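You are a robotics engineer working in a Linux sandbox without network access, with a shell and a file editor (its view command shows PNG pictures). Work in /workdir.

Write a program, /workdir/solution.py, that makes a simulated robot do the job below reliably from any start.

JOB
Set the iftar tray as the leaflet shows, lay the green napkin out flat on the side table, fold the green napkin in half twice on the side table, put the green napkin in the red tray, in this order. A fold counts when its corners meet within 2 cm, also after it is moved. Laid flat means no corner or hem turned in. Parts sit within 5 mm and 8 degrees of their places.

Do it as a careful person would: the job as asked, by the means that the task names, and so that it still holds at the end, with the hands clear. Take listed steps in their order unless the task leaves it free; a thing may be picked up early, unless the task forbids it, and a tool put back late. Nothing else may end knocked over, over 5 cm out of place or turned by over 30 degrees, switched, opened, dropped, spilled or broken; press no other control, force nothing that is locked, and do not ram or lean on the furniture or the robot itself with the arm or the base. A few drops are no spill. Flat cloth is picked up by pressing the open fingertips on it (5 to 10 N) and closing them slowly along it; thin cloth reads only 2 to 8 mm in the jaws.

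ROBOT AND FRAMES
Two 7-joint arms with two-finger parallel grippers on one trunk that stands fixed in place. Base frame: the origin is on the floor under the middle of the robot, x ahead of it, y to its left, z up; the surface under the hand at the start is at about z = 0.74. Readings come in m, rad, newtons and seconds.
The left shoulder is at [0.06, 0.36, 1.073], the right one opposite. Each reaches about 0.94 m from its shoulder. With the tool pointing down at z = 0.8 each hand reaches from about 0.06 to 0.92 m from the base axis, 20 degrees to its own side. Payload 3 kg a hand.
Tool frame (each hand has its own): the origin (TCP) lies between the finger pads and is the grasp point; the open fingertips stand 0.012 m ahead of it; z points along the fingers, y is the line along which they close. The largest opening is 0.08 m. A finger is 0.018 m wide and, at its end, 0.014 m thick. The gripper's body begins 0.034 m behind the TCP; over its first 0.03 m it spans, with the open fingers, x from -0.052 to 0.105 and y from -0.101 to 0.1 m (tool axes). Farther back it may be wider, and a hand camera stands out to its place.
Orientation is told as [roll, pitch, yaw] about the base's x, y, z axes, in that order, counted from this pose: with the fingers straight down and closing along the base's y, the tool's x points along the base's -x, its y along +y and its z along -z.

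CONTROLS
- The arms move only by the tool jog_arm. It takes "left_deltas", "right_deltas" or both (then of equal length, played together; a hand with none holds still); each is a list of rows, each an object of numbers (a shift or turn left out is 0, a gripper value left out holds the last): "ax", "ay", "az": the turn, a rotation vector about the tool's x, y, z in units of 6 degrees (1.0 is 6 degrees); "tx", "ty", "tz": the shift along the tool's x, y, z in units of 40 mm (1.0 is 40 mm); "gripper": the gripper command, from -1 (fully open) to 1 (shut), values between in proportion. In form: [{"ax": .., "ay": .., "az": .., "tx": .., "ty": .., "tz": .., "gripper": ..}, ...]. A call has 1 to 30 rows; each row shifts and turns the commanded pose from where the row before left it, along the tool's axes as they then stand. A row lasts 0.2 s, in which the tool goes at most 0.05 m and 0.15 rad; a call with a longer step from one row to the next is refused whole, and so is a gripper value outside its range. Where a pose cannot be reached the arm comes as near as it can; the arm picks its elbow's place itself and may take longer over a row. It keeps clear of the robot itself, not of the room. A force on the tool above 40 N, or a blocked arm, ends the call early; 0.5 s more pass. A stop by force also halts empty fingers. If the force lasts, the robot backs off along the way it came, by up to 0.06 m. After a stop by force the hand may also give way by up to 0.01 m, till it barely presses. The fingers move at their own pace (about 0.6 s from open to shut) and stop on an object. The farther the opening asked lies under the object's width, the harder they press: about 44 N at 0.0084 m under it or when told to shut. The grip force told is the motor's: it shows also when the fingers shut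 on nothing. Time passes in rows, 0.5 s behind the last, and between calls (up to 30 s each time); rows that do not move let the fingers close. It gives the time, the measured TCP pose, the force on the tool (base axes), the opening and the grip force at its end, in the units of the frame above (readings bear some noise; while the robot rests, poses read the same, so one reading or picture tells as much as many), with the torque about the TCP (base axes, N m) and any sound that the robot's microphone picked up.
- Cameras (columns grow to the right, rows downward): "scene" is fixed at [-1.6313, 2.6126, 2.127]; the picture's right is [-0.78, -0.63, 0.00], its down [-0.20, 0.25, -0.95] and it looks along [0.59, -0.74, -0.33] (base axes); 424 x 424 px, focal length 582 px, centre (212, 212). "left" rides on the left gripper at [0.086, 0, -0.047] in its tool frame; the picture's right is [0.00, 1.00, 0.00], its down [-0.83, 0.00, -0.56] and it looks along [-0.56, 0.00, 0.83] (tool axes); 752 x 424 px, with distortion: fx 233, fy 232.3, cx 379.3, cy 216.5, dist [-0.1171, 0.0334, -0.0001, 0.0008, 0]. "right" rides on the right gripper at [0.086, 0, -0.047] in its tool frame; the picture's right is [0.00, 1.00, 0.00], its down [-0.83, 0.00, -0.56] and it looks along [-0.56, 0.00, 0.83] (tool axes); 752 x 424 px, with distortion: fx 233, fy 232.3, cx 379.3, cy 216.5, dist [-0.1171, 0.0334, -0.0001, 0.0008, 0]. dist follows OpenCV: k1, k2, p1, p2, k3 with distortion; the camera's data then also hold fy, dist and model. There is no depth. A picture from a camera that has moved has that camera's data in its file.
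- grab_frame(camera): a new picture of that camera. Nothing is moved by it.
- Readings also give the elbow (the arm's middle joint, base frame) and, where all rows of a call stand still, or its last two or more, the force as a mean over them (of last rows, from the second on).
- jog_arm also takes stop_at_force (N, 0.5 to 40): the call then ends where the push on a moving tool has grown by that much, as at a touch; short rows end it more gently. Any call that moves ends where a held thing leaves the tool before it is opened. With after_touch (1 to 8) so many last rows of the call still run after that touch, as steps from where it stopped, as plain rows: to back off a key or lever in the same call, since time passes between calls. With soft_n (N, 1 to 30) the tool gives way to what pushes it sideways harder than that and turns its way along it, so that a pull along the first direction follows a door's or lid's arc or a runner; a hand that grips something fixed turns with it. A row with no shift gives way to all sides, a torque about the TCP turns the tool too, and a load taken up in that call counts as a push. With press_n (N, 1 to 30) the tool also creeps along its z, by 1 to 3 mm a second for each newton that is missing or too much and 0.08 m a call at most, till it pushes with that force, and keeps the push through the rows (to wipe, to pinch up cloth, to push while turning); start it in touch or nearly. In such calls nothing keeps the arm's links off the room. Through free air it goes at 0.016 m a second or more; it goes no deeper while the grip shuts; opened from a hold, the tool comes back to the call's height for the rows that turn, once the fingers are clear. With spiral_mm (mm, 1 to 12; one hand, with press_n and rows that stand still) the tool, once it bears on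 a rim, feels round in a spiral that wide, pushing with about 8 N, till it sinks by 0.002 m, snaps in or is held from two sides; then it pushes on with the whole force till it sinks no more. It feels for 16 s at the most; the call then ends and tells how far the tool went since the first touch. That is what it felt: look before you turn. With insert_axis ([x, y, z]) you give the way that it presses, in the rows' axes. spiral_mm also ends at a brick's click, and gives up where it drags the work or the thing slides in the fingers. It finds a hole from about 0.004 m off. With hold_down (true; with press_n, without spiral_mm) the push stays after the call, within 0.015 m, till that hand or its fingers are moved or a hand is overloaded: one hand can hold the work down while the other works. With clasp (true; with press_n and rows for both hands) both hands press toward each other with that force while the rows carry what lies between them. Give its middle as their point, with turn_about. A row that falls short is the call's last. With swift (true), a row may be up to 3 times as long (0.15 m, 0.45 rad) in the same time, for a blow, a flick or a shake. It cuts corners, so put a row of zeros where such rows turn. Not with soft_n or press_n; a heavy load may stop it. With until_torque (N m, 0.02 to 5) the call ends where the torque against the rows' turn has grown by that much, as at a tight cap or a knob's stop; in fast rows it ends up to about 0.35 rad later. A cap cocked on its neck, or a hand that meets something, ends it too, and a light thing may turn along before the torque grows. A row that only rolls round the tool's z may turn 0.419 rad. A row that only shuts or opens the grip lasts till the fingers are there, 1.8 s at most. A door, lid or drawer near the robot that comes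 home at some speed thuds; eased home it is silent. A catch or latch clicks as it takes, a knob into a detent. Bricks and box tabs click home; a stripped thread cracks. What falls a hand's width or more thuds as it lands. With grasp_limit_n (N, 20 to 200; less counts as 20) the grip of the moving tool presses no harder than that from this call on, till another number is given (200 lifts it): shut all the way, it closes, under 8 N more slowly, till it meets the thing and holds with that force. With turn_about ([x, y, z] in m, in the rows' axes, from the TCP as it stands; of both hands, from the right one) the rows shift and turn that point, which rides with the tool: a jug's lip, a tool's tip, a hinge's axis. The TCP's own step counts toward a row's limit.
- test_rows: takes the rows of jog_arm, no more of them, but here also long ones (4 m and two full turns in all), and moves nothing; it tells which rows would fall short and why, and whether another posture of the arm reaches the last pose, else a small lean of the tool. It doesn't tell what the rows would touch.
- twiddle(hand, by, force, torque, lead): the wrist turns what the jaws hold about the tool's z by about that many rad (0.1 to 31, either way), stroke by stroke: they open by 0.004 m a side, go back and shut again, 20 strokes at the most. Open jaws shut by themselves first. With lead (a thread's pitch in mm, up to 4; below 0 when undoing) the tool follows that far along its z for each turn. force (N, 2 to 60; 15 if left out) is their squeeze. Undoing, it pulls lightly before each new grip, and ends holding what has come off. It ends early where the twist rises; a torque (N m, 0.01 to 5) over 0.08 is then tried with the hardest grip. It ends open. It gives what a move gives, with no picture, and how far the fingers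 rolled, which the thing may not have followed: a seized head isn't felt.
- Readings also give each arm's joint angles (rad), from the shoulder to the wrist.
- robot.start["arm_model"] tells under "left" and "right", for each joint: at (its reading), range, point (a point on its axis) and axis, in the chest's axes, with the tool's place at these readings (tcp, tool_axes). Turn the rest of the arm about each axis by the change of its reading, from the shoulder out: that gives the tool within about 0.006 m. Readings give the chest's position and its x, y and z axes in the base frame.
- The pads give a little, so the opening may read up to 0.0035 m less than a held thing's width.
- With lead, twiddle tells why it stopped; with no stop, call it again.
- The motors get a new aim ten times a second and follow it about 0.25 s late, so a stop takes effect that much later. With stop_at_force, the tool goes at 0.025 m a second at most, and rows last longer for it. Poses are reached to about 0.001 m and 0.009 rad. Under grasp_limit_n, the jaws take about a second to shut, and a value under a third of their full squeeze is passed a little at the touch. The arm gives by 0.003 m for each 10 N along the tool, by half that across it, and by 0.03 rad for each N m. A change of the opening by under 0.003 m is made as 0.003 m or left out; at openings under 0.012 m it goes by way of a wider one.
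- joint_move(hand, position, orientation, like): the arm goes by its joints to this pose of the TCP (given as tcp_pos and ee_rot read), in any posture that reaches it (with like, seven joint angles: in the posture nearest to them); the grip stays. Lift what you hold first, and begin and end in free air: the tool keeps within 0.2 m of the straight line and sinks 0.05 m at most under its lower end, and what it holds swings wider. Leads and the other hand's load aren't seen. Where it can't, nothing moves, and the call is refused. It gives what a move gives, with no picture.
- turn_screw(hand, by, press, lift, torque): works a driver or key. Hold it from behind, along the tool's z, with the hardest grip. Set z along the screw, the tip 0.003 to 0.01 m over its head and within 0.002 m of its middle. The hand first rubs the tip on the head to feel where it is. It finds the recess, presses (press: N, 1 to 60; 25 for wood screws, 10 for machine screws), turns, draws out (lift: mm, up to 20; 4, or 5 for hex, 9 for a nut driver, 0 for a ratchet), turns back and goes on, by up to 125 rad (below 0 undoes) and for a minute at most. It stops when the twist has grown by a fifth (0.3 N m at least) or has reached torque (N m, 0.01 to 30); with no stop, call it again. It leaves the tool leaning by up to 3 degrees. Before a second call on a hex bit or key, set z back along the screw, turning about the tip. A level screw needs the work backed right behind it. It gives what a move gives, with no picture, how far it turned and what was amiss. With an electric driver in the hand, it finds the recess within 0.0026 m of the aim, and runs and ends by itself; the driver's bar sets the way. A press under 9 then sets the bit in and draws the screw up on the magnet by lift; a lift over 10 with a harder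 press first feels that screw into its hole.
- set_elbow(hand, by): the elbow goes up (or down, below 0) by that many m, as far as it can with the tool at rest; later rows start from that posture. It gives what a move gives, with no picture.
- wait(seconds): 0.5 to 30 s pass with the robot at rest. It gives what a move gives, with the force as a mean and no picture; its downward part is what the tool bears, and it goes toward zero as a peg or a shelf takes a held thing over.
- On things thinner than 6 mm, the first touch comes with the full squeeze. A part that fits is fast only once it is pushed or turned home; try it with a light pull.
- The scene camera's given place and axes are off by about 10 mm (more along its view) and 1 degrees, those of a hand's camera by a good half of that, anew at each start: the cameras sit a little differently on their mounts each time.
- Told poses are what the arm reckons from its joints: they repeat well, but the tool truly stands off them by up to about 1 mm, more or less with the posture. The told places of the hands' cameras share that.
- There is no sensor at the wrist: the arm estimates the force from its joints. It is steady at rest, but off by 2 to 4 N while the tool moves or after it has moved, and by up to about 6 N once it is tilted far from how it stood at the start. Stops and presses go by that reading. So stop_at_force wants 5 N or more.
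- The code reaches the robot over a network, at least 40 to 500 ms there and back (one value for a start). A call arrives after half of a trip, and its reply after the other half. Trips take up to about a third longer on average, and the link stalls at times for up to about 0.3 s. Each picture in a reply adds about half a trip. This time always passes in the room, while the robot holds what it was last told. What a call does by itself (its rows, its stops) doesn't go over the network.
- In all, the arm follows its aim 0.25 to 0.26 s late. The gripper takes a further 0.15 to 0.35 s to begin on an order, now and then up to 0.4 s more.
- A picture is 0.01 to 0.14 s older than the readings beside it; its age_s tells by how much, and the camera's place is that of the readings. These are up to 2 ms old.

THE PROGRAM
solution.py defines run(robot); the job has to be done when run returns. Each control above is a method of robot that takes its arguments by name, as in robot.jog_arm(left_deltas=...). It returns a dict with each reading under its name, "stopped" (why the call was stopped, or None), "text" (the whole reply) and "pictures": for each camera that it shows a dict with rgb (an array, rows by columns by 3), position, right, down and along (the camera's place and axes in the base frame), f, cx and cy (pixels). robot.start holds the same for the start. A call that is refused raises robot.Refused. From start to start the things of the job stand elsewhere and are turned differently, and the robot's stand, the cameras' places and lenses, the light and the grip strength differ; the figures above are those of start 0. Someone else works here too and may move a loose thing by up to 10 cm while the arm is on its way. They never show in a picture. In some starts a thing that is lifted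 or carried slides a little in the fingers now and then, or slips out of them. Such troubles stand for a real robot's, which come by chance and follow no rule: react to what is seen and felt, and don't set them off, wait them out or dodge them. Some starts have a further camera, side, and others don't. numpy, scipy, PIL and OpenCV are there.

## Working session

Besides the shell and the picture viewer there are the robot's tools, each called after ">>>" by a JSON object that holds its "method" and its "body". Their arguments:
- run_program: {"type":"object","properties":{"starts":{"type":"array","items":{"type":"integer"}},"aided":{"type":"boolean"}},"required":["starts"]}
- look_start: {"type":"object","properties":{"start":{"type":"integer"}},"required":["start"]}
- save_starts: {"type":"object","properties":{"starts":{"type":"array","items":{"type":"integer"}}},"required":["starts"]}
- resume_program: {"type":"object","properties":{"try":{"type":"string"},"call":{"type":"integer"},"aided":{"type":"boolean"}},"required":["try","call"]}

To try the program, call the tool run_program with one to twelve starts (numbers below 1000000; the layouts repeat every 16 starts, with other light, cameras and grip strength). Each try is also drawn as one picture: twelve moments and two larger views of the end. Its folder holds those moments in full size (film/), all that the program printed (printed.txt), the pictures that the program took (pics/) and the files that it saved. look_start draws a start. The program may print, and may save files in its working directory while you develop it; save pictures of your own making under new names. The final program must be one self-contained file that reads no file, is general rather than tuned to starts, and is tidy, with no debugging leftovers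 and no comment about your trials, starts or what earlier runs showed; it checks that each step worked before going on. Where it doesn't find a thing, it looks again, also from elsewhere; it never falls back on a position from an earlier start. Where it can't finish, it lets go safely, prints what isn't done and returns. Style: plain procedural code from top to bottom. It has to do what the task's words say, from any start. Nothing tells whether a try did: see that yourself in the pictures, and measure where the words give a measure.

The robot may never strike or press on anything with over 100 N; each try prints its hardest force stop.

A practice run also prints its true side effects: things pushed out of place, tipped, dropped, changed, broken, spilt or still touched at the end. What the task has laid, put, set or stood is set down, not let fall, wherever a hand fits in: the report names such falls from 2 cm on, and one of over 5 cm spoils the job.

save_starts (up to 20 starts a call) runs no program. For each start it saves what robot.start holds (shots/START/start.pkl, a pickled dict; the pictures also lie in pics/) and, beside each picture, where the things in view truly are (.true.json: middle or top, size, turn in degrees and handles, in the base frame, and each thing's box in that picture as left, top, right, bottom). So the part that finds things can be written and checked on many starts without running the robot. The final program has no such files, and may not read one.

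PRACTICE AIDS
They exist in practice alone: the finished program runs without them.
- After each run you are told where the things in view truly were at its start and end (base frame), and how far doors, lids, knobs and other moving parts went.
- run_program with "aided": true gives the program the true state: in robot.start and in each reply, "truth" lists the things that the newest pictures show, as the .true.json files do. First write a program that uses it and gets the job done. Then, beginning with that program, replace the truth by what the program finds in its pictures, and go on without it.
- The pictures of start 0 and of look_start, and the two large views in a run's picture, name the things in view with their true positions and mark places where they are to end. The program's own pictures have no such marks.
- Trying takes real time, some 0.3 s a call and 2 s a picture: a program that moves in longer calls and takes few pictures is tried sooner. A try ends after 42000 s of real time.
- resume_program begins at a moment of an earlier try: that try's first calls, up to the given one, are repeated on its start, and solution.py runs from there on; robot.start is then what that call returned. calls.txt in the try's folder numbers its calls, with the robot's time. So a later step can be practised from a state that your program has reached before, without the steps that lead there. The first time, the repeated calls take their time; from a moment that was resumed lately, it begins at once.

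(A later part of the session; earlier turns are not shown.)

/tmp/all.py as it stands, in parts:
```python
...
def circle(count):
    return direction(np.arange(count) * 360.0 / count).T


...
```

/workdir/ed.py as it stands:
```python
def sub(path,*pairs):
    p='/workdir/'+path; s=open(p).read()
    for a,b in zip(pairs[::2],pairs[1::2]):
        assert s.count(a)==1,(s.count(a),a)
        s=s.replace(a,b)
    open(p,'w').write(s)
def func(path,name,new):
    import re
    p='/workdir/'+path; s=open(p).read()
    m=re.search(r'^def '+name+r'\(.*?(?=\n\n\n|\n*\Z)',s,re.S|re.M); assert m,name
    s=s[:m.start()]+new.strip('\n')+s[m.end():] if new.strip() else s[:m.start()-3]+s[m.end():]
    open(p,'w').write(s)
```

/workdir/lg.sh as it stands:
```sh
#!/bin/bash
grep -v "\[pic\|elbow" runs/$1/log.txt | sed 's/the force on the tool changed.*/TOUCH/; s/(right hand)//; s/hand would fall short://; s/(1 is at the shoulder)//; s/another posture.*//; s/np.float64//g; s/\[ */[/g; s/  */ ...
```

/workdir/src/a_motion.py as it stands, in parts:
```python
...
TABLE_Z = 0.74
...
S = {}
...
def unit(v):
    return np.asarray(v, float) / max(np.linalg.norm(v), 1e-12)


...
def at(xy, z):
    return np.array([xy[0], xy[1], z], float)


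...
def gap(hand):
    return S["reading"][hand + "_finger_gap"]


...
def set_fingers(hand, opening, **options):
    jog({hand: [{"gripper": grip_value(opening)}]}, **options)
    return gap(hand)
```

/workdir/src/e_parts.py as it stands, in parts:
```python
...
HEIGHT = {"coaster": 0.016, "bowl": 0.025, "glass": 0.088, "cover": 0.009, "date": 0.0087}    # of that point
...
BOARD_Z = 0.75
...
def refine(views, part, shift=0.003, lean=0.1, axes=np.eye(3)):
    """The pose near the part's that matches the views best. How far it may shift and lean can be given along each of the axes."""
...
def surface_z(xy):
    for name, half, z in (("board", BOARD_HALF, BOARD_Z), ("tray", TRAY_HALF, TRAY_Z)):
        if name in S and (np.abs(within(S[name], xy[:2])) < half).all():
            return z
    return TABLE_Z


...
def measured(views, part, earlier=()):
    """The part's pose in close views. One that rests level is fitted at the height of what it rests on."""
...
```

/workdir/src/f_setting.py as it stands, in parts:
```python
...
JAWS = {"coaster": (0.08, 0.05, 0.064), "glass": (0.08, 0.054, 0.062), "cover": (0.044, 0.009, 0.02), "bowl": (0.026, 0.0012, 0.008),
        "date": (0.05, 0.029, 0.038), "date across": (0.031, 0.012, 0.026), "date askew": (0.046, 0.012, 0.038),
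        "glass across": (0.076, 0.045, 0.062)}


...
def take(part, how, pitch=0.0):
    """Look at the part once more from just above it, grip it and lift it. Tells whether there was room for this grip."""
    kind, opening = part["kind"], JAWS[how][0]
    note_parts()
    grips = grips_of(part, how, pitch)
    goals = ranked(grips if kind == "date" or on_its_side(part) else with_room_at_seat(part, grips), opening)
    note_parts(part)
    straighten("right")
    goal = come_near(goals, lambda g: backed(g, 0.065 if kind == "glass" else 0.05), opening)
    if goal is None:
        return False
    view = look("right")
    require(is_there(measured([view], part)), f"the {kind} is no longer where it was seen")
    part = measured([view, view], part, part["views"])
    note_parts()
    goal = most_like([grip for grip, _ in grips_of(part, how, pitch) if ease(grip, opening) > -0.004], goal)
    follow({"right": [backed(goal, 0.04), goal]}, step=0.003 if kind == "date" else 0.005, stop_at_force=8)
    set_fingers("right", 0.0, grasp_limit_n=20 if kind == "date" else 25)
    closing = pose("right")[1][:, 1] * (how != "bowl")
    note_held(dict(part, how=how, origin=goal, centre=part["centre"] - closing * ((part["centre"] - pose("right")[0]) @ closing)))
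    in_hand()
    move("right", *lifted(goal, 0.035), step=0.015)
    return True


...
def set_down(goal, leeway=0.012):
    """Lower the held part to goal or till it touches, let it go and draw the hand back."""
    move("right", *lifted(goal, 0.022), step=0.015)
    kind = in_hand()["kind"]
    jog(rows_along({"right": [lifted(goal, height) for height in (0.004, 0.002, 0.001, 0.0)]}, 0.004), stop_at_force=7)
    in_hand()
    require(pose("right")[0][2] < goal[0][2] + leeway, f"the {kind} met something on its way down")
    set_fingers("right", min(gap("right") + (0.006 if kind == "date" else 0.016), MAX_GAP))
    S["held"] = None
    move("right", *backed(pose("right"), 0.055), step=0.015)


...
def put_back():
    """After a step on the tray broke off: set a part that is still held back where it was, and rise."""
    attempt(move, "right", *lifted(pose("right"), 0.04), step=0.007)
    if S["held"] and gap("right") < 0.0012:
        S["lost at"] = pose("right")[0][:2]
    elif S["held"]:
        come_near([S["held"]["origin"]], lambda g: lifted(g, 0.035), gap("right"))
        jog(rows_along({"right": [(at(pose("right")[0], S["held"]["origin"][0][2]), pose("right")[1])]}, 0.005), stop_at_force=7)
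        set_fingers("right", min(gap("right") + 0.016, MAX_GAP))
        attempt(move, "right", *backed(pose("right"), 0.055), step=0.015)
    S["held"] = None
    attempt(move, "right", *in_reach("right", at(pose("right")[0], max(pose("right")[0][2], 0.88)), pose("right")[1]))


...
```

```bash
cd /workdir; sed -n 1,305p src/e_parts.py
```

```text
# ---------------------------------------------------------------- finding the parts

# A part is known by a point on its axis and that axis: the middle of the rim for the coaster, the bowl
# and the glass, the middle of the disc for the cover, the middle for a date.
RADIUS = {"coaster": 0.0297, "bowl": 0.0417, "glass": 0.029, "cover": 0.031, "date": 0.009}
HEIGHT = {"coaster": 0.016, "bowl": 0.025, "glass": 0.088, "cover": 0.009, "date": 0.0087}    # of that point
SEAT_Z = {"coaster": 0.76, "glass": 0.836, "cover": 0.8385, "bowl": 0.769, "date": 0.757}    # of that point, once set
GLASS_FOOT_RADIUS = 0.024
GLASS_SLOPE = np.arctan2(RADIUS["glass"] - GLASS_FOOT_RADIUS, HEIGHT["glass"])
GLASS_LYING = 0.0265   # the height of its middle when it lies on its side
LYING = (0.004, 0.004, 0), (0.06, 0.06, 0)    # how far a fit may shift and lean it then
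WALL = 0.003
KNOB_RADIUS = 0.005
KNOB_TOP = 0.024       # above the cover's disc
DATE_LENGTH = 0.036
DATE_FACET = 44.0      # degrees from one side that it rests on to the next
BOARD_Z = 0.75
BOARD_HALF = np.array([0.15, 0.085])


def line_maps(view):
    """For eight directions, how clearly an edge or a thin line runs that way through each pixel."""
    if "lines" not in view:
        rgb = view["rgb"].astype(np.float32)
        rows, columns = np.mgrid[-7:8, -7:8]
        energy = []
        for angle in np.arange(8) * np.pi / 8:
            along = columns * np.cos(angle) + rows * np.sin(angle)
            across = rows * np.cos(angle) - columns * np.sin(angle)
            bell = np.exp(-along ** 2 / 14 - across ** 2 / 2.2)
            kernels = [shape * bell - bell * (shape * bell).sum() / bell.sum() for shape in (across, across ** 2)]
            energy.append(np.sqrt(sum(cv2.filter2D(channel, -1, kernel / np.linalg.norm(kernel)) ** 2 for kernel in kernels
                                      for channel in (rgb.mean(2), 0.4 * (rgb[..., 0] - rgb[..., 2])))))
        energy = np.array(energy)
        usual = energy.mean(0)
        scale = 1.5 * np.median(usual) + 0.7 * cv2.GaussianBlur(usual, (0, 0), 5) + 0.7 * energy.max(0) + 1.0
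        view["lines"] = ((energy - usual) / scale * clear_pixels(view)).astype(np.float16)
    return view["lines"]


def crosswise(axis, hint):
    """Two unit vectors across each axis, the first also across hint."""
    first = np.cross(axis, hint)
    first /= np.linalg.norm(first, axis=-1, keepdims=True) + 1e-12
    return first, np.cross(axis, first)


def loop(centre, first, second, count):
    spokes = circle(count)[np.r_[:count, 0]]
    return centre[:, None] + spokes[:, :1] * first[:, None] + spokes[:, 1:] * second[:, None]


def outlines(kind, centre, axis, eye):
    """The curves by which a part shows from eye, for a stack of its possible poses."""
    if kind == "date":
        def stretch(v, factor):
            return v + axis * (v * axis).sum(1, keepdims=True) * (factor - 1)
        factor = DATE_LENGTH / 2 / RADIUS[kind]
        sight = stretch(eye - centre, 1 / factor)
        first, second = crosswise(sight / np.linalg.norm(sight, axis=1, keepdims=True), axis)
        return [loop(centre, stretch(first, factor) * RADIUS[kind], stretch(second, factor) * RADIUS[kind], 24)]
    if kind == "board":
        along, across = BOARD_HALF[0] * axis, BOARD_HALF[1] * np.cross(UP, axis)
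        corners = loop(centre, along + across, across - along, 4)
        return [np.linspace(corners[:, i], corners[:, i + 1], 25, axis=1) for i in range(4)]
    first, second = crosswise(axis, eye - centre)
    radius = RADIUS[kind] - (0.0012 if kind == "glass" else 0.0)
    curves = [loop(centre, first * radius, second * radius, 20 if kind == "glass" else 36)]
    if kind == "coaster":
        curves.append(loop(centre, first * (radius - WALL), second * (radius - WALL), 36))
    if kind == "cover":
        curves.append(loop(centre + KNOB_TOP * axis, first * KNOB_RADIUS, second * KNOB_RADIUS, 12))
    if kind == "glass":
        foot = centre - HEIGHT[kind] * axis
        curves.append(loop(foot, first * GLASS_FOOT_RADIUS, second * GLASS_FOOT_RADIUS, 14))
        curves += [np.linspace(foot + side * first * GLASS_FOOT_RADIUS, centre + side * first * radius, 11, axis=1) for side in (-1, 1)]
    return curves


def outline_match(views, kind, centre, axis):
    """How well each pose's outlines lie on lines in the views, from about 0 to 1."""
    total, seen = np.zeros(len(centre)), np.zeros(len(centre))
    for view in views:
        curves = [project(view, curve) for curve in outlines(kind, centre, axis, camera_pose(view)[0])]
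        middle = np.concatenate([(c[:, 1:] + c[:, :-1]) / 2 for c in curves], 1)
        way = np.concatenate([c[:, 1:] - c[:, :-1] for c in curves], 1)
        layer = np.round(np.arctan2(way[..., 1], way[..., 0]) * 8 / np.pi).astype(int) % 8
        maps = line_maps(view)
        middle = np.clip(middle, 0, np.array(maps.shape[:0:-1]) - 1.001)
        (column, row), (u, v) = np.moveaxis(middle.astype(int), -1, 0), np.moveaxis(middle % 1, -1, 0)
        total += ((maps[layer, row, column] * (1 - u) + maps[layer, row, column + 1] * u) * (1 - v)
                  + (maps[layer, row + 1, column] * (1 - u) + maps[layer, row + 1, column + 1] * u) * v).mean(1)
        seen += clear_pixels(view)[row, column].mean(1)
    return total / np.maximum(seen, max(0.8, 0.6 * len(views)))


def refine(views, part, shift=0.003, lean=0.1, axes=np.eye(3)):
    """The pose near the part's that matches the views best. How far it may shift and lean can be given along each of the axes."""
    chance = np.random.default_rng(0)
    mean = np.r_[part["centre"], part["axis"]]
    scatter = np.kron(np.eye(2), axes) * np.r_[np.ones(3) * shift, np.ones(3) * lean]
    spread = scatter @ scatter.T
    for _ in range(9):
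        tries = chance.multivariate_normal(mean, spread, 240)
        tries[:, 3:] /= np.linalg.norm(tries[:, 3:], axis=1, keepdims=True)
        match = outline_match(views, part["kind"], tries[:, :3], tries[:, 3:])
        best = tries[np.argsort(-match)[:20]]
        mean, spread = best.mean(0), 0.8 * np.cov(best.T) + 0.2 * spread
    return dict(part, centre=mean[:3], axis=unit(mean[3:]), match=float(match.max()), views=views)


def best_of(views, kind, centre, axis):
    axis = np.broadcast_to(axis, centre.shape)
    match = np.concatenate([outline_match(views, kind, centre[i:i + 2000], axis[i:i + 2000]) for i in range(0, len(centre), 2000)])
    return {"kind": kind, "centre": centre[match.argmax()], "axis": axis[match.argmax()], "match": float(match.max())}


def colour_of(part):
    """The median colour of the part's middle in its views."""
    points = part["centre"] + raised(np.multiply.outer((0.2, 0.42, 0.65), circle(12)) * RADIUS[part["kind"]], 0)
    colours = np.vstack([sample(view["rgb"], project(view, points))[sample(clear_pixels(view), project(view, points)) > 0]
                         for view in part["views"]])
    return np.median(colours, 0) + 1.0 if len(colours) else np.ones(3)


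def is_yellow(rgb):
    r, g, b = np.moveaxis(rgb.astype(np.float32), -1, 0)
    return (g - b > 0.4 * r) & (r > g) & (r > 50)


def is_there(part):
    """Whether the part's views show its outlines and its colour."""
    kind, colour = part["kind"], colour_of(part)
    if kind == "glass":
        return part["match"] > (0.15 if on_its_side(part) else 0.22)
    if kind == "date":
        return part["match"] > 0.22 and colour[0] > 1.3 * colour[1] and not is_yellow(colour)
    if kind == "cover":
        return part["match"] > 0.22 and bool(is_yellow(colour))
    printed_ring = surface_z(part["centre"]) == TRAY_Z and colour[0] > 1.16 * colour[1]
    return part["match"] > 0.26 and np.ptp(colour) < 0.33 * colour.max() and not printed_ring


def over_views(views, grid, z, measure):
    """The mean over the views of a measure of their plans at height z, leaving out the one that gives most."""
    layers = []
    for view in views:
        rgb, valid = plan_of(view, grid, z)
        layers.append(np.where(valid, measure(rgb, cv2.erode(valid.astype(np.float32), np.ones((5, 5)))), np.nan))
    count = np.isfinite(layers).sum(0)
    layers = np.nan_to_num(layers)
    return np.where(count > 1, (layers.sum(0) - 0.8 * layers.max(0)) / (count - 0.8), layers.sum(0) * (1 if len(views) == 1 else 0.3))


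def roundness(rgb, valid, radius, cell):
    """For each cell of a plan, how much of a circle round it is an edge."""
    grey = cv2.GaussianBlur(np.log(rgb + 25), (0, 0), 0.7)
    slope = np.gradient(grey, axis=0) + 1j * np.gradient(grey, axis=1)
    doubled = (slope ** 2).sum(2)
    doubled *= valid / (np.abs(doubled) + 0.002)
    reach = int(radius / cell) + 4
    offset = np.add.outer(np.arange(-reach, reach + 1), 1j * np.arange(-reach, reach + 1))
    kernel = np.exp(-((np.abs(offset) * cell - radius) / 0.003) ** 2 + 2j * np.angle(offset))
    kernel /= np.abs(kernel).sum()
    return cv2.filter2D(doubled.real.copy(), -1, kernel.real.copy()) + cv2.filter2D(doubled.imag.copy(), -1, kernel.imag.copy())


def likely_spots(views, kind, grid, free, count):
    """Free cells where a level part of this kind may be."""
    def measure(rgb, valid):
        if kind == "cover":
            return cv2.GaussianBlur(is_yellow(rgb) * valid, (0, 0), 8)
        if kind == "date":
            light = cv2.GaussianBlur(np.log(rgb[..., 0] + rgb[..., 2] + 10), (0, 0), 1)
            dark = cv2.morphologyEx(light, cv2.MORPH_BLACKHAT, cv2.getStructuringElement(cv2.MORPH_ELLIPSE, (21, 21)))
            dark *= rgb[..., 0] > 1.3 * rgb[..., 1]
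            return cv2.GaussianBlur(cv2.erode(dark, np.ones((4, 4))), (0, 0), 3)
        return roundness(rgb, valid, RADIUS[kind] - 0.001, 0.002)

    score = np.max([over_views(views, grid, z + HEIGHT[kind], measure) for z in (TABLE_Z + 0.001, BOARD_Z)], 0)
    return [grid[spot] for spot in peaks(score * free, count, 9)]


def off_leaflet(xy):
    across, back = np.moveaxis(within(S["leaflet"], xy), -1, 0)
    return (np.abs(across) > 0.21) | (back < 0)


def poses_round(spot, reach, height, axes):
    centres = raised(plan_grid(spot - reach, spot + reach + 0.001, 0.003).reshape(-1, 2), surface_z(spot) + height)
    return np.repeat(centres, len(axes), 0), np.tile(axes, (len(centres), 1))


def resting_poses(kind, spot):
    """Centres and axes of a part near spot that rests level, or leans on the board's edge."""
    if kind == "date":
        return poses_round(spot, 0.006, HEIGHT[kind], raised(circle(24)[:12], 0))
    level = poses_round(spot, 0.006, HEIGHT[kind], UP[None])
    leaning = poses_round(spot, 0.006, BOARD_Z - 0.003 - surface_z(spot) + HEIGHT[kind], raised(0.3 * circle(8), 0.954))
    return level if kind == "glass" else map(np.vstack, zip(level, leaning))


def lying_glass_poses(spot):
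    """Rim centres and axes of a glass that lies on its side with its middle near spot."""
    middles, axes = poses_round(spot, 0.036, GLASS_LYING, raised(circle(24) * np.cos(GLASS_SLOPE), np.sin(GLASS_SLOPE)))
    return middles + axes * HEIGHT["glass"] / 2, axes


def faint_lines(view):
    """How clearly a line without a change of colour runs through each pixel, as along the outline of a glass."""
    rgb = cv2.GaussianBlur(view["rgb"].astype(np.float32), (0, 0), 1.2)
    tint = 150 * (rgb[..., :2] - rgb[..., 1:]) / (cv2.GaussianBlur(rgb.max(2), (0, 0), 6)[..., None] + 10)
    plain = cv2.erode(clear_pixels(view), np.ones((7, 7))) * (cv2.morphologyEx(tint, cv2.MORPH_GRADIENT, np.ones((11, 11))).max(2) < 20)
    sheet = project(view, S["obstacles"]["leaflet"])
    cv2.fillConvexPoly(plain, cv2.convexHull(np.clip(sheet, -30, np.array(plain.shape[::-1]) + 30).astype(np.int32)), 0)
    return np.maximum(line_maps(view).max(0).astype(np.float32) - 0.25, 0) * plain


def lying_glass_spots(views, grid, free):
    """Free cells round which the views show faint lines, each with a weight of at most 1."""
    z = TABLE_Z + GLASS_LYING
    total, seen = 0.0, 0.5
    for view in views:
        pixels = project(view, raised(grid, z))
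        total = total + cv2.GaussianBlur(sample(faint_lines(view), pixels) * free, (0, 0), 10)
        seen = seen + cv2.GaussianBlur(sample(clear_pixels(view), pixels).astype(np.float32), (0, 0), 10)
    score = total / seen * free
    return [(grid[spot], score[spot] / score.max()) for spot in peaks(score, 4, 25)]


def surface_z(xy):
    for name, half, z in (("board", BOARD_HALF, BOARD_Z), ("tray", TRAY_HALF, TRAY_Z)):
        if name in S and (np.abs(within(S[name], xy[:2])) < half).all():
            return z
    return TABLE_Z


def find_parts(views, kind, others, count):
    """Up to count parts of a kind on the table, best match first, none of them in the place of others."""
    grid = plan_grid([S["table"][0] - 0.04, max(S["wall"], S["tray"][1] - 0.62)], [0.92, S["tray"][1] + 0.24], 0.002)
    free = off_leaflet(grid) & (grid[..., 0] > S["table"][0] + 0.005) & (grid[..., 1] > grid[0, 0, 1] + 0.04)
    free &= np.abs((np.abs(within(S["tray"], grid)) - TRAY_HALF).max(2) + 0.003) > 0.01
    for other_part in others:
        free &= np.linalg.norm(grid - middle_of(other_part)[:2], axis=2) > RADIUS[other_part["kind"]] + 0.6 * RADIUS[kind]
    found = []
    for spot in likely_spots(views, kind, grid, free, 3 + 4 * count):
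        found.append((refine(views, best_of(views, kind, *resting_poses(kind, spot)), 0.003, 0.03 if kind == "glass" else 0.1), 1.0))
    if kind == "glass" and all(part["match"] < 0.32 for part, _ in found):
        for spot, weight in lying_glass_spots(views, grid, free & (grid[..., 0] > S["table"][0] + 0.04)):
            found.append((refine(views, best_of(views, kind, *lying_glass_poses(spot)), *LYING), weight ** 0.5))
    kept = []
    for part, _ in sorted(found, key=lambda pair: -pair[0]["match"] * pair[1]):
        if is_there(part) and all(np.linalg.norm(part["centre"] - earlier["centre"]) > 0.015 for earlier in kept):
            kept.append(part)
    return kept[:count]


def find_board(views):
    """The frame of the wooden board, or None."""
    grid = plan_grid([S["table"][0], S["tray"][1] - 0.6], [0.9, S["tray"][1]], 0.002)

    def wooden(rgb, valid):
        r, g, b = np.moveaxis(cv2.blur(rgb, (3, 3)), -1, 0)
        return (r > 1.1 * g) & (g - b > 0.13 * r) & ~is_yellow(rgb)

    wood = cv2.morphologyEx((over_views(views, grid, BOARD_Z, wooden) > 0.3).astype(np.uint8), cv2.MORPH_OPEN, np.ones((5, 5)))
    contour = max(cv2.findContours(wood, cv2.RETR_EXTERNAL, cv2.CHAIN_APPROX_NONE)[0], key=cv2.contourArea, default=None)
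    if contour is None or cv2.contourArea(contour) < 5000:
        return None
    frame = rectangle_of({"outline": grid[contour[:, 0, 1], contour[:, 0, 0]]})[0]
    centres, axes = poses_round(frame[:2], 0.021, 0, raised(direction(frame[2] + np.arange(-8, 9)).T, 0))
    board = refine(views, best_of(views, "board", raised(centres[:, :2], BOARD_Z), axes), (0.0015, 0.0015, 0), (0.01, 0.01, 0))
    return np.r_[board["centre"][:2], heading(board["axis"])]


def middle_of(part):
    return part["centre"] - part["axis"] * (HEIGHT["glass"] / 2 if part["kind"] == "glass" else 0.0)


def tilt_of(part):
    """Degrees by which the part leans from the way it is to sit."""
    slope = np.degrees(np.arcsin(np.clip(part["axis"][2], -1, 1)))
    return abs(slope) if part["kind"] == "date" else 90 - slope


def on_its_side(part):
    return part["kind"] == "glass" and tilt_of(part) > 45


def measured(views, part, earlier=()):
    """The part's pose in close views. One that rests level is fitted at the height of what it rests on."""
    kind, middle = part["kind"], middle_of(part)
    floors = [TRAY_Z, SEAT_Z[kind] - HEIGHT[kind]] if surface_z(middle) == TRAY_Z else [TABLE_Z, BOARD_Z]
    if on_its_side(part):
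        axes = [at(way * unit(part["axis"][:2]) * np.cos(GLASS_SLOPE), np.sin(GLASS_SLOPE)) for way in (1, -1)]
        ends = [dict(part, centre=at(middle, surface_z(middle) + GLASS_LYING) + axis * HEIGHT[kind] / 2, axis=axis) for axis in axes]
        return max((refine([*earlier, *views], end, *LYING) for end in ends), key=lambda end: end["match"])
    part = refine([*earlier, *views], part, 0.004, 0.03 if kind == "glass" else 0.12)
    z = min(np.add(floors, HEIGHT[kind]), key=lambda height: abs(height - part["centre"][2]))
    if tilt_of(part) > (12 if kind == "date" else 7) or abs(z - part["centre"][2]) > (0.009 if kind == "date" else 0.005):
        return dict(part, centre=part["centre"] + max(TABLE_Z - points_of(part)[:, 2].min(), 0) * UP)
    level = dict(part, centre=at(part["centre"], z), axis=unit(at(part["axis"], 0)) if kind == "date" else UP)
    return refine(views, level, (0.002, 0.002, 0), (0.05, 0.05, 0) if kind == "date" else 0)
```

```bash
cd /workdir; for s in 64 66 73 74 75; do echo "== $s"; ./lg.sh 110_start$s | grep -v "^TRUE\|^ joints\|dates_in_bowl" | sed '/see_napkin/q' | grep -B3 -A3 "broke off" | cut -c1-260 | head -30; done
```

```text
== 64
 fingers call 290 t 320.8 520 None [0.6471 -0.1921 0.7768] [92.1 -23.8 -1.1] F [-1.2 -0.6 0. ] gap 0.0392 0.1
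SET 5 call 297
 fit take 1 date 0.19 [0.397 -0.543 0.749] e[-42 -60 -10] 0/0 y-22
set_next_part broke off: the date is no longer where it was seen.
survey date 0.51 [0.351 -0.449 0.746] e[1 1 -3] 2/180 y1 | date 0.46 [0.441 -0.483 0.757] e[2 0 -2] 6/0 y-2
 fit take 1 date 0.32 [0.44 -0.481 0.759] e[1 2 0] 0/0 y-4
 fit take 2 date 0.32 [0.44 -0.482 0.759] e[1 1 0] 0/0 y-1
== 66
room 44 [0.4916 -0.2847 100.9902] ((0.262), (0.3037717385557097)) -0.9262282614442903 [(0.26600000000000007, 0.30350000000000005)] [([0.491, -0.283, 0.748], 102.0)]
survey cove 0.36 [0.609 -0.504 0.767] e[3 -2 1] 1/0 | bowl 0.51 [0.464 -0.509 0.762] e[3 1 0] 3/0 | coas 0.46 [0.52 -0.587 0.752] e[-1 1 -6] 10/0 | date 0.43 [0.315 -0.599 0.747] e[0 4 -2] 0/180 y-2 | date 0.40 [0.363 -0.476 0.757] e[2 3 -2] 1/0 y1 | date 0.36
set_next_part broke off: the hand finds no room at the coaster.
survey cove 0.36 [0.609 -0.504 0.767] e[3 -2 1] 1/0 | bowl 0.51 [0.464 -0.509 0.762] e[3 1 0] 3/0 | date 0.43 [0.315 -0.599 0.747] e[0 4 -2] 0/180 y-2 | date 0.40 [0.363 -0.476 0.757] e[2 3 -2] 1/0 y1 | date 0.36 [0.439 -0.609 0.755] e[-1 1 -4] 4/0 y1 | glas 0
 fit look_closer 2 coas 0.50 [0.521 -0.586 0.752] e[0 2 -6] 9/0
 fit take 1 coas 0.39 [0.519 -0.589 0.758] e[-2 -1 0] 0/0
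--
 fingers call 247 t 297.9 438 None [0.4014 -0.3308 0.7831] [101. 8. 1.3] F [-0.9 -0.9 -0.9] gap 0.0381 0.0
SET 6 call 254
 fit take 1 date 0.13 [0.31 -0.592 0.759] e[15 -39 10] 0/180 y-2
set_next_part broke off: the date is no longer where it was seen.
survey date 0.49 [0.295 -0.553 0.749] e[0 0 0] 6/180 y-1
 fit take 1 date 0.47 [0.294 -0.552 0.749] e[-1 1 0] 0/180 y-2
 fit take 2 date 0.47 [0.294 -0.552 0.749] e[-1 1 0] 0/180 y-2
== 73
 fit take 1 date 0.46 [0.285 -0.126 0.759] e[0 0 0] 0/0 y-0
 fit take 2 date 0.46 [0.285 -0.126 0.759] e[0 0 0] 0/0 y-0
 ELBOW NO 218 2 [-0.13 0.06 0.89 2.89 0.11 0.28 -2.4 ] ['g', 'set_next_part', 'take', 'follow']
set_next_part broke off: a pose is out of reach.
 ELBOW NO 218 1 [-0.13 0.06 0.89 2.89 0.11 0.28 -2.4 ] ['put_back', 'attempt', 'move', 'follow']
move broke off: a pose is out of reach.
 ELBOW NO 218 2 [-0.13 0.06 0.89 2.89 0.11 0.28 -2.4 ] ['put_back', 'attempt', 'move', 'follow']
move broke off: a pose is out of reach.
 ELBOW NO 218 4 [-0.13 0.06 0.89 2.89 0.11 0.28 -2.4 ] ['straighten', 'attempt', 'move', 'follow']
move broke off: a pose is out of reach.
survey date 0.55 [0.296 -0.328 0.747] e[0 -2 -2] 1/180 y1 | date 0.52 [0.285 -0.126 0.756] e[0 0 -3] 7/0 y-0
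 fit take 1 date 0.49 [0.296 -0.326 0.759] e[0 0 10] 0/180 y-2
 fit take 2 date 0.49 [0.296 -0.326 0.749] e[0 0 0] 0/180 y-2
--
 fingers call 313 t 446.7 685 None [0.555 0.1255 0.786 ] [94.9 -24.1 -1.8] F [-0.7 1.2 1.3] gap 0.0392 0.1
SET 7 call 320
 ELBOW NO 323 15 [1.07 0.82 -0.33 1.11 -0.14 1.61 -0.81] ['park', 'attempt', 'travel', 'follow']
travel broke off: a pose is out of reach.
see_napkin call 327 t 462.3: [0.4675 0.3215] -> {..}
== 74
 fit take 1 coas 0.48 [0.409 -0.376 0.758] e[1 1 0] 0/0
 fit take 2 coas 0.48 [0.409 -0.376 0.758] e[1 1 0] 0/0
 ELBOW NO 63 2 [-0.09 0.06 -0.01 2.87 -0.6 0.2 -1.08] ['g', 'set_next_part', 'take', 'follow']
set_next_part broke off: a pose is out of reach.
survey cove 0.38 [0.598 -0.249 0.762] e[-1 1 0] 19/18 | bowl 0.60 [0.397 -0.269 0.761] e[-1 0 -1] 1/0 | date 0.51 [0.324 -0.249 0.759] e[-1 0 0] 3/0 y-1 | date 0.48 [0.338 -0.371 0.759] e[0 0 0] 2/0 y2 | date 0.43 [0.275 -0.247 0.754] e[0 0 0] 22/42 y2 | glas 
 fit look_closer 2 coas 0.51 [0.409 -0.376 0.753] e[1 1 -5] 7/0
 fit take 1 coas 0.52 [0.409 -0.377 0.758] e[1 0 0] 0/0
--
 fingers call 226 t 288.6 432 None [0.5208 0.0141 0.7748] [89.2 -36.3 0.7] F [1. 0.9 1.8] gap 0.0389 0.1
SET 5 call 233
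 fit take 1 date 0.14 [0.347 -0.377 0.759] e[-51 -16 0] 0/0 y69
set_next_part broke off: the date is no longer where it was seen.
survey date 0.50 [0.398 -0.361 0.758] e[0 0 -1] 1/0 y-2 | date 0.30 [0.273 -0.25 0.748] e[-2 -4 -6] 11/42 y-32
 fit take 1 date 0.36 [0.276 -0.246 0.754] e[1 0 0] 38/42 y-5
 fit take 2 date 0.26 [0.273 -0.249 0.751] e[-2 -3 -3] 25/42 y-28
== 75
SET 6 call 259
 fit look_closer 2 date 0.52 [0.449 -0.502 0.759] e[1 1 0] 0/90 y1
 fit take 1 date 0.12 [0.442 -0.506 0.758] e[-103 13 -1] 20/89 y3
set_next_part broke off: the date is no longer where it was seen.
survey date 0.53 [0.545 -0.518 0.758] e[0 1 -1] 0/90 y-1
 fit take 1 date 0.42 [0.546 -0.519 0.759] e[1 0 0] 0/90 y2
 fit take 2 date 0.42 [0.546 -0.519 0.759] e[1 0 0] 0/90 y2
```

```bash
cd /workdir; sed -n 1,218p src/a_motion.py
```

```text
import itertools

import cv2
import numpy as np
from scipy import ndimage
from scipy.optimize import least_squares
from scipy.spatial.transform import Rotation

HANDS = ("left", "right")
UP = np.array([0.0, 0.0, 1.0])
TOOL_DOWN = np.diag([-1.0, 1.0, -1.0])
TIP = 0.012           # fingertips ahead of the TCP
MAX_GAP = 0.08
TABLE_Z = 0.74
TABLE_WIDTH = 1.23
ROW_KEYS = ("tx", "ty", "tz", "ax", "ay", "az")

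# The steps of the job.
SET = "set the tray as the leaflet shows"
LAY = "lay the napkin out flat"
FOLD = "fold the napkin in half twice"
PUT = "put the napkin in the tray"

# What the program knows: the robot, its last readings, and all that it has measured.
S = {}


def require(condition, trouble):
    """Break off the step in hand unless the condition holds."""
    if not condition:
        raise RuntimeError(trouble)


def attempt(action, *arguments, **options):
    """Carry out an action and tell whether it got to its end."""
    try:
        action(*arguments, **options)
    except (RuntimeError, S["robot"].Refused) as trouble:
        print(f"{action.__name__} broke off: {trouble}.")
        return False
    return True


# ---------------------------------------------------------------- geometry

def unit(v):
    return np.asarray(v, float) / max(np.linalg.norm(v), 1e-12)


def wrap(angle, period=360.0):
    return (angle + period / 2) % period - period / 2


def heading(v):
    return np.degrees(np.arctan2(v[1], v[0]))


def direction(degrees):
    return np.array([np.cos(np.radians(degrees)), np.sin(np.radians(degrees))])


def left_of(way):
    return np.array([-way[1], way[0]])


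def at(xy, z):
    return np.array([xy[0], xy[1], z], float)


def turn(axis, degrees):
    return Rotation.from_rotvec(unit(axis) * np.radians(degrees)).as_matrix()


def attitude(yaw, pitch=0.0, roll=0.0):
    """Tool axes. At yaw 0 the camera looks along +x; a positive pitch lifts it."""
    return Rotation.from_euler("xyz", [roll, pitch, yaw], degrees=True).as_matrix() @ TOOL_DOWN


# ---------------------------------------------------------------- moving

def other(hand):
    return "left" if hand == "right" else "right"


def pose(hand):
    reading = S["reading"]
    axes = Rotation.from_euler("xyz", reading[hand + "_ee_rot"]).as_matrix() @ TOOL_DOWN
    return np.array(reading[hand + "_tcp_pos"]), axes


def gap(hand):
    return S["reading"][hand + "_finger_gap"]


def force(hand):
    return np.array(S["reading"][hand + "_wrist_force"])


def grip_value(opening):
    return float(np.clip(1 - 2 * opening / MAX_GAP, -1, 1))


def jog(rows, **options):
    S["reading"] = S["robot"].jog_arm(**{hand + "_deltas": r for hand, r in rows.items()}, **options)
    return S["reading"]["stopped"]


def angles_of(hand, axes):
    """The tool's yaw, counted within the span of this hand's wrist, and its lean about the base's x and y."""
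    hinge = np.cross(-UP, axes[:, 2])
    lean = unit(hinge) * np.degrees(np.arctan2(np.linalg.norm(hinge), -axes[2, 2]))
    yaw = heading(Rotation.from_rotvec(-lean, degrees=True).apply(-axes[:, 0]))
    middle = np.interp(np.linalg.norm(lean), [45, 90], [70, 15]) * (1 if hand == "right" else -1)
    return np.array([middle + wrap(yaw - middle), lean[0], lean[1]])


def axes_of(angles):
    return Rotation.from_rotvec([angles[1], angles[2], 0], degrees=True).as_matrix() @ attitude(angles[0])


def row_between(a, b):
    shift = a[1].T @ (b[0] - a[0]) / 0.04
    twist = Rotation.from_matrix(a[1].T @ b[1]).as_rotvec(degrees=True) / 6
    return dict(zip(ROW_KEYS, map(float, (*shift, *twist))))


def rows_along(paths, step, swing=7.5):
    """Rows that lead each hand through its poses, the hands keeping pace."""
    last = {hand: pose(hand) for hand in paths}
    rows = {hand: [] for hand in paths}
    for goals in zip(*paths.values()):
        legs = {hand: (last[hand][0], np.asarray(goal[0]) - last[hand][0], angles_of(hand, last[hand][1]),
                       angles_of(hand, goal[1]) - angles_of(hand, last[hand][1]))
                for hand, goal in zip(paths, goals)}
        count = max(max(np.linalg.norm(leg[1]) / step, (abs(leg[3][0]) + np.hypot(*leg[3][1:])) / swing) for leg in legs.values())
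        count = max(1, int(np.ceil(count)))
        for hand, (place, shift, angles, change) in legs.items():
            for part in np.arange(1, count + 1) / count:
                here = place + part * shift, axes_of(angles + part * change)
                rows[hand].append(row_between(last[hand], here))
                last[hand] = here
    return rows


def over_table(place, axes):
    """Whether fingertips, hand, camera and wrist all stay over the table in this pose, or beside it."""
    hand = np.array([[0, 0, TIP - 0.002], [0.105, 0, -0.034], [-0.052, 0, -0.034], [0, 0.102, -0.034], [0, -0.102, -0.034]])
    points = place + np.vstack([hand @ axes.T, -0.21 * axes[:, 2] - 0.11 * UP])
    return ((points[:, 2] > TABLE_Z) | (points[:, 1] > S["table"][1] - 0.002)).all()


def arm_at(hand, joints):
    """The TCP and the tool's axes at these joint angles, and a point on each joint's axis with that axis."""
    model = S["robot"].start["arm_model"][hand]
    place, turned, points, axes = np.array(S["reading"]["chest position"]), np.eye(3), [], []
    for point, axis, angle in zip(model["point"], model["axis"], np.degrees(joints - model["at"])):
        points.append(place + turned @ point)
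        axes.append(turned @ axis)
        turned = turned @ turn(axis, angle)
        place = points[-1] - turned @ point
    return place + turned @ model["tcp"], turned @ np.transpose(model["tool_axes"]), np.array(points), np.array(axes)


def elbow_keeps_off_wall(rows):
    """Foresee the right elbow: the arm turns its joints as little as it can, but may swing right round when one is at its end or races."""
    joints, track = np.array(S["reading"]["right_joint angles"]), []
    low, high = np.transpose(S["robot"].start["arm_model"]["right"]["range"])
    low, high = np.minimum(low + 0.01, joints - 0.005), np.maximum(high - 0.01, joints + 0.005)
    for row in np.repeat([[row[key] / 2 for key in ROW_KEYS] for row in rows], 2, 0):
        tcp, tool, points, axes = arm_at("right", joints)
        effect = np.vstack([np.cross(axes, tcp - points).T, axes.T])
        change = np.linalg.pinv(effect, 0.005) @ np.r_[tool @ row[:3] * 0.04, tool @ np.radians(6 * row[3:])]
        joints = joints + change
        calm = ((low < joints) & (joints < high) & (np.abs(change) < 0.25)).all()
        upper, line = points[3] - points[1], unit(points[5] - points[1])
        swung = points[1, 1] + (upper @ line) * line[1] - np.linalg.norm(np.cross(upper, line)) * np.hypot(line[0], line[2])
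        track.append(points[3, 1] - 0.02 if calm else swung - 0.04)
    return min(track) > min(S["wall"] + 0.08, S["reading"]["right_elbow"][1] - 0.025)


def feasible(paths):
    """Whether the arms reach all of these paths, the hands staying over the table and the right elbow off the wall."""
    if not all(over_table(*goal) for path in paths.values() for goal in path):
        return False
    if "right" in paths and not elbow_keeps_off_wall(rows_along(paths, 0.045)["right"]):
        return False
    for coarseness in itertools.count(1):
        rows = rows_along(paths, 0.045 * coarseness, 7.5 * coarseness)
        if len(next(iter(rows.values()))) <= 30:
            return "every row is in reach" in S["robot"].test_rows(**{hand + "_deltas": r for hand, r in rows.items()})["text"]


def follow(paths, step=0.045, opening=None, **options):
    """Lead each hand through the poses in paths[hand], and check that it got to the last."""
    rows = rows_along(paths, step)
    count = len(next(iter(rows.values())))
    require(feasible(paths), "a pose is out of reach")
    if opening is not None:
        for r in rows.values():
            r[0]["gripper"] = grip_value(opening)
    for first in range(0, count, 30):
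        stopped = jog({hand: r[first:first + 30] for hand, r in rows.items()}, **options)
        require(not stopped, f"a move was stopped ({stopped})")
    require(all(np.linalg.norm(pose(hand)[0] - path[-1][0]) < 0.012 for hand, path in paths.items()), "a move fell short")


def by_hand(steps):
    """The paths that a list of steps makes, each step with a pose for every hand that moves."""
    return {hand: [poses[hand] for poses in steps] for hand in steps[0]}


def move(hand, place, axes=None, **options):
    follow({hand: [(np.asarray(place, float), pose(hand)[1] if axes is None else axes)]}, **options)


def set_fingers(hand, opening, **options):
    jog({hand: [{"gripper": grip_value(opening)}]}, **options)
    return gap(hand)
```

```bash
cd /workdir; cat > p1.py <<'E'
from ed import *
sub('src/e_parts.py','''    part = refine([*earlier, *views], part, 0.004, 0.03 if kind == "glass" else 0.12)
''','''    if kind == "date" and level_round(middle):
        level = dict(part, centre=at(middle, surface_z(middle) + HEIGHT[kind]), axis=unit(at(part["axis"], 0)))
        return refine(views, level, (0.004, 0.004, 0), (0.1, 0.1, 0))
    part = refine([*earlier, *views], part, 0.004, 0.03 if kind == "glass" else 0.12)
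''','''def find_parts(views, kind, others, count):''','''def level_round(xy):
    """Whether there is only bare table or only board round xy, and no edge for a date to lean on."""
    return "board" in S and {surface_z(spot) for spot in xy[:2] + 0.025 * circle(8)} in ({TABLE_Z}, {BOARD_Z})


def find_parts(views, kind, others, count):''','''            kept.append(part)
''','''            kept.append(measured(views, part) if kind == "date" else part)
''')
sub('src/f_setting.py','''        "date": (0.05, 0.029, 0.038), "date across": (0.031, 0.012, 0.026), "date askew": (0.046, 0.012, 0.038),
        "glass across": (0.076, 0.045, 0.062)}
''','''        "date": (0.05, 0.0322, 0.038), "date across": (0.031, 0.0147, 0.026), "date askew": (0.046, 0.0147, 0.038),
        "glass across": (0.076, 0.045, 0.062)}
LIGHT_GRIP = 0.0012   # dates are soft: the jaws close only this far beyond the least that they may read
''','''    set_fingers("right", 0.0, grasp_limit_n=20 if kind == "date" else 25)
''','''    set_fingers("right", JAWS[how][1] - LIGHT_GRIP if kind == "date" else 0.0, grasp_limit_n=20 if kind == "date" else 25)
''','(0.006 if kind == "date" else 0.016)','(0.005 if kind == "date" else 0.016)',
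'''    if S["held"] and gap("right") < 0.0012:''','''    if S["held"] and gap("right") < (JAWS[S["held"]["how"]][1] if S["held"]["kind"] == "date" else 0.0012):''')
E
python p1.py; ./lg.sh 110_start66 | sed -n '/see_napkin/,$p' | grep -v "^ joints\|^ fingers\|^ call\|^pinch\|^ cands\|^ chosen" | cut -c1-170 | sed -n 12,62p
```

```text
take_side_corner call 410 t 519.6: -> -90
 napkin [[0.477, 0.208, 1.091], [0.504, 0.182, 1.375], [0.555, 0.138, 1.084], [0.501, 0.162, 0.945]] 0.14 1.375
lay_flat call 417 t 536.8: -90 -> None
 napkin [[0.723, 0.28, 0.741], [0.42, 0.278, 0.741], [0.426, -0.026, 0.741], [0.732, -0.021, 0.741]] 0.98 0.748
see_napkin call 423 t 545.3: [0.58 0.1278] -> {..}
 area 0.979 1 [0.581 0.129 -89.789] [304. 301.] [5. 7. 2. 6.] blunt 11 flat 1 folded 0 shear -8 TRUE open 0.98 top 0.748 dist [301, 303, 304, 306, 426, 432]
fold_once call 437 t 579.9: {..} -> None
 napkin [[0.585, 0.291, 0.741], [0.567, 0.293, 0.741], [0.582, -0.012, 0.741], [0.585, -0.011, 0.741]] 0.48 0.77
fold_again call 452 t 606.2: -0.0076 -> None
 napkin [[0.574, -0.03, 0.741], [0.591, 0.005, 0.742], [0.57, -0.019, 0.741], [0.574, -0.019, 0.742]] 0.28 0.769
see_napkin call 455 t 608.9: [0.58 0.1278] -> {..}
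 area 0.271 1 [0.504 0.055 90. ] [166. 165.] [13. 20. 16. 10.] blunt 21 flat 0 folded 0 TRUE open 0.28 top 0.769 dist [4, 11, 11, 29, 31, 38]
lift_napkin call 467 t 634.6: right {..} -> True
 napkin [[0.496, 0.071, 1.007], [0.501, 0.046, 1.015], [0.559, 0.118, 0.984], [0.532, 0.11, 0.98]] 0.13 1.16
lowest_tip call 484 t 655.6: [..] [0.5194 0.2002 1.5493] -> (array([0.5038, 0.1875, 1.3682]), array([-0.0308, -0.0011, 0.9995]), (68.44813731723596))
 napkin [[0.517, 0.168, 1.4], [0.542, 0.194, 1.412], [0.571, 0.195, 1.405], [0.552, 0.198, 1.398]] 0.11 1.572
 shut left left [8 19 15] gap 0.0 right [118 -28 78] gap 0.0026 span 0.16
A step with the napkin broke off: the left hand missed the corner.
free_the_hands call 503 t 689.0: -> None
 napkin [[0.533, 0.044, 0.741], [0.507, 0.019, 0.741], [0.596, 0.118, 0.741], [0.574, 0.102, 0.741]] 0.25 0.782
see_napkin call 512 t 703.6: [0.58 0.1278] -> {..}
 area 0.231 1 [0.5 0.124 53.459] [204. 147.] [47. 49. 11. 33.] blunt 71 flat 0 folded 0 TRUE open 0.25 top 0.782 dist [27, 36, 71, 97, 106, 133]
lift_napkin call 526 t 735.5: right {..} -> True
 napkin [[0.491, 0.097, 1.068], [0.492, 0.109, 1.073], [0.479, 0.112, 0.929], [0.474, 0.094, 0.963]] 0.1 1.16
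lowest_tip call 543 t 756.2: [..] [0.5176 0.1983 1.5503] -> (array([0.5084, 0.2381, 1.3224]), array([-0.0345, -0.0426, 0.9985]), (-178.16666407120238))
 napkin [[0.491, 0.2, 1.486], [0.483, 0.228, 1.498], [0.475, 0.213, 1.349], [0.474, 0.193, 1.381]] 0.1 1.573
 shut left left [37 31 23] gap 0.0011 right [57 11 34] gap 0.003 span 0.216
A step with the napkin broke off: the left hand missed the corner.
free_the_hands call 560 t 781.8: -> None
 napkin [[0.493, 0.098, 0.742], [0.471, 0.108, 0.746], [0.559, 0.071, 0.741], [0.541, 0.081, 0.741]] 0.17 0.795
see_napkin call 567 t 791.5: [0.58 0.1278] -> {..}
 area 0.162 1 [0.539 0.107 -45. ] [151. 130.] [28. 30. 20. 25.] blunt 23 flat 0 folded 0 TRUE open 0.17 top 0.795 dist [20, 24, 50, 71, 75, 95]
lift_napkin call 581 t 819.3: right {..} -> True
 napkin [[0.586, 0.097, 0.943], [0.529, 0.142, 1.032], [0.543, 0.149, 0.974], [0.538, 0.095, 0.93]] 0.11 1.158
lowest_tip call 598 t 840.4: [..] [0.5195 0.1997 1.5502] -> (array([0.4897, 0.2017, 1.307 ]), array([0.0749, -0.1448, 0.9866]), (172.32782236636922))
 napkin [[0.536, 0.187, 1.34], [0.501, 0.238, 1.446], [0.519, 0.223, 1.385], [0.47, 0.19, 1.329]] 0.11 1.564
 shut left left [21 8 8] gap 0.0 right [80 29 84] gap 0.0018 span 0.225
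A step with the napkin broke off: the left hand missed the corner.
free_the_hands call 616 t 868.3: -> None
 napkin [[0.595, 0.058, 0.741], [0.529, 0.148, 0.745], [0.534, 0.153, 0.742], [0.523, 0.026, 0.743]] 0.21 0.794
see_napkin call 624 t 880.0: [0.58 0.1278] -> {..}
 area 0.207 1 [0.528 0.116 -87.397] [206. 123.] [33. 45. 19. 22.] blunt 81 flat 0 folded 0 TRUE open 0.21 top 0.794 dist [7, 78, 111, 112, 122, 127]
lift_napkin call 638 t 911.0: right {..} -> True
 napkin [[0.552, 0.182, 0.941], [0.515, 0.204, 1.11], [0.525, 0.202, 1.085], [0.501, 0.177, 0.919]] 0.11 1.164
lowest_tip call 655 t 931.9: [..] [0.5213 0.2011 1.5503] -> (array([0.5046, 0.2043, 1.31 ]), array([0.1456, -0.0864, 0.9856]), (-167.73236239769568))
 napkin [[0.533, 0.211, 1.362], [0.482, 0.235, 1.536], [0.5, 0.227, 1.504], [0.507, 0.216, 1.333]] 0.1 1.577
 shut left left [-6 0 7] gap 0.0014 right [1 45 39] gap 0.003 span 0.222
take_lowest_corner call 666 t 949.1: -> None
 napkin [[0.546, 0.266, 1.052], [0.461, 0.284, 0.905], [0.543, 0.309, 1.029], [0.503, 0.275, 1.324]] 0.15 1.324
 rel [[41, 42, -278], [-21, -28, -427], [-13, 54, -300], [7, 1, -6]]
 shut right left [-8 1 7] gap 0.0014 right [-9 12 25] gap 0.0 span 0.298
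```

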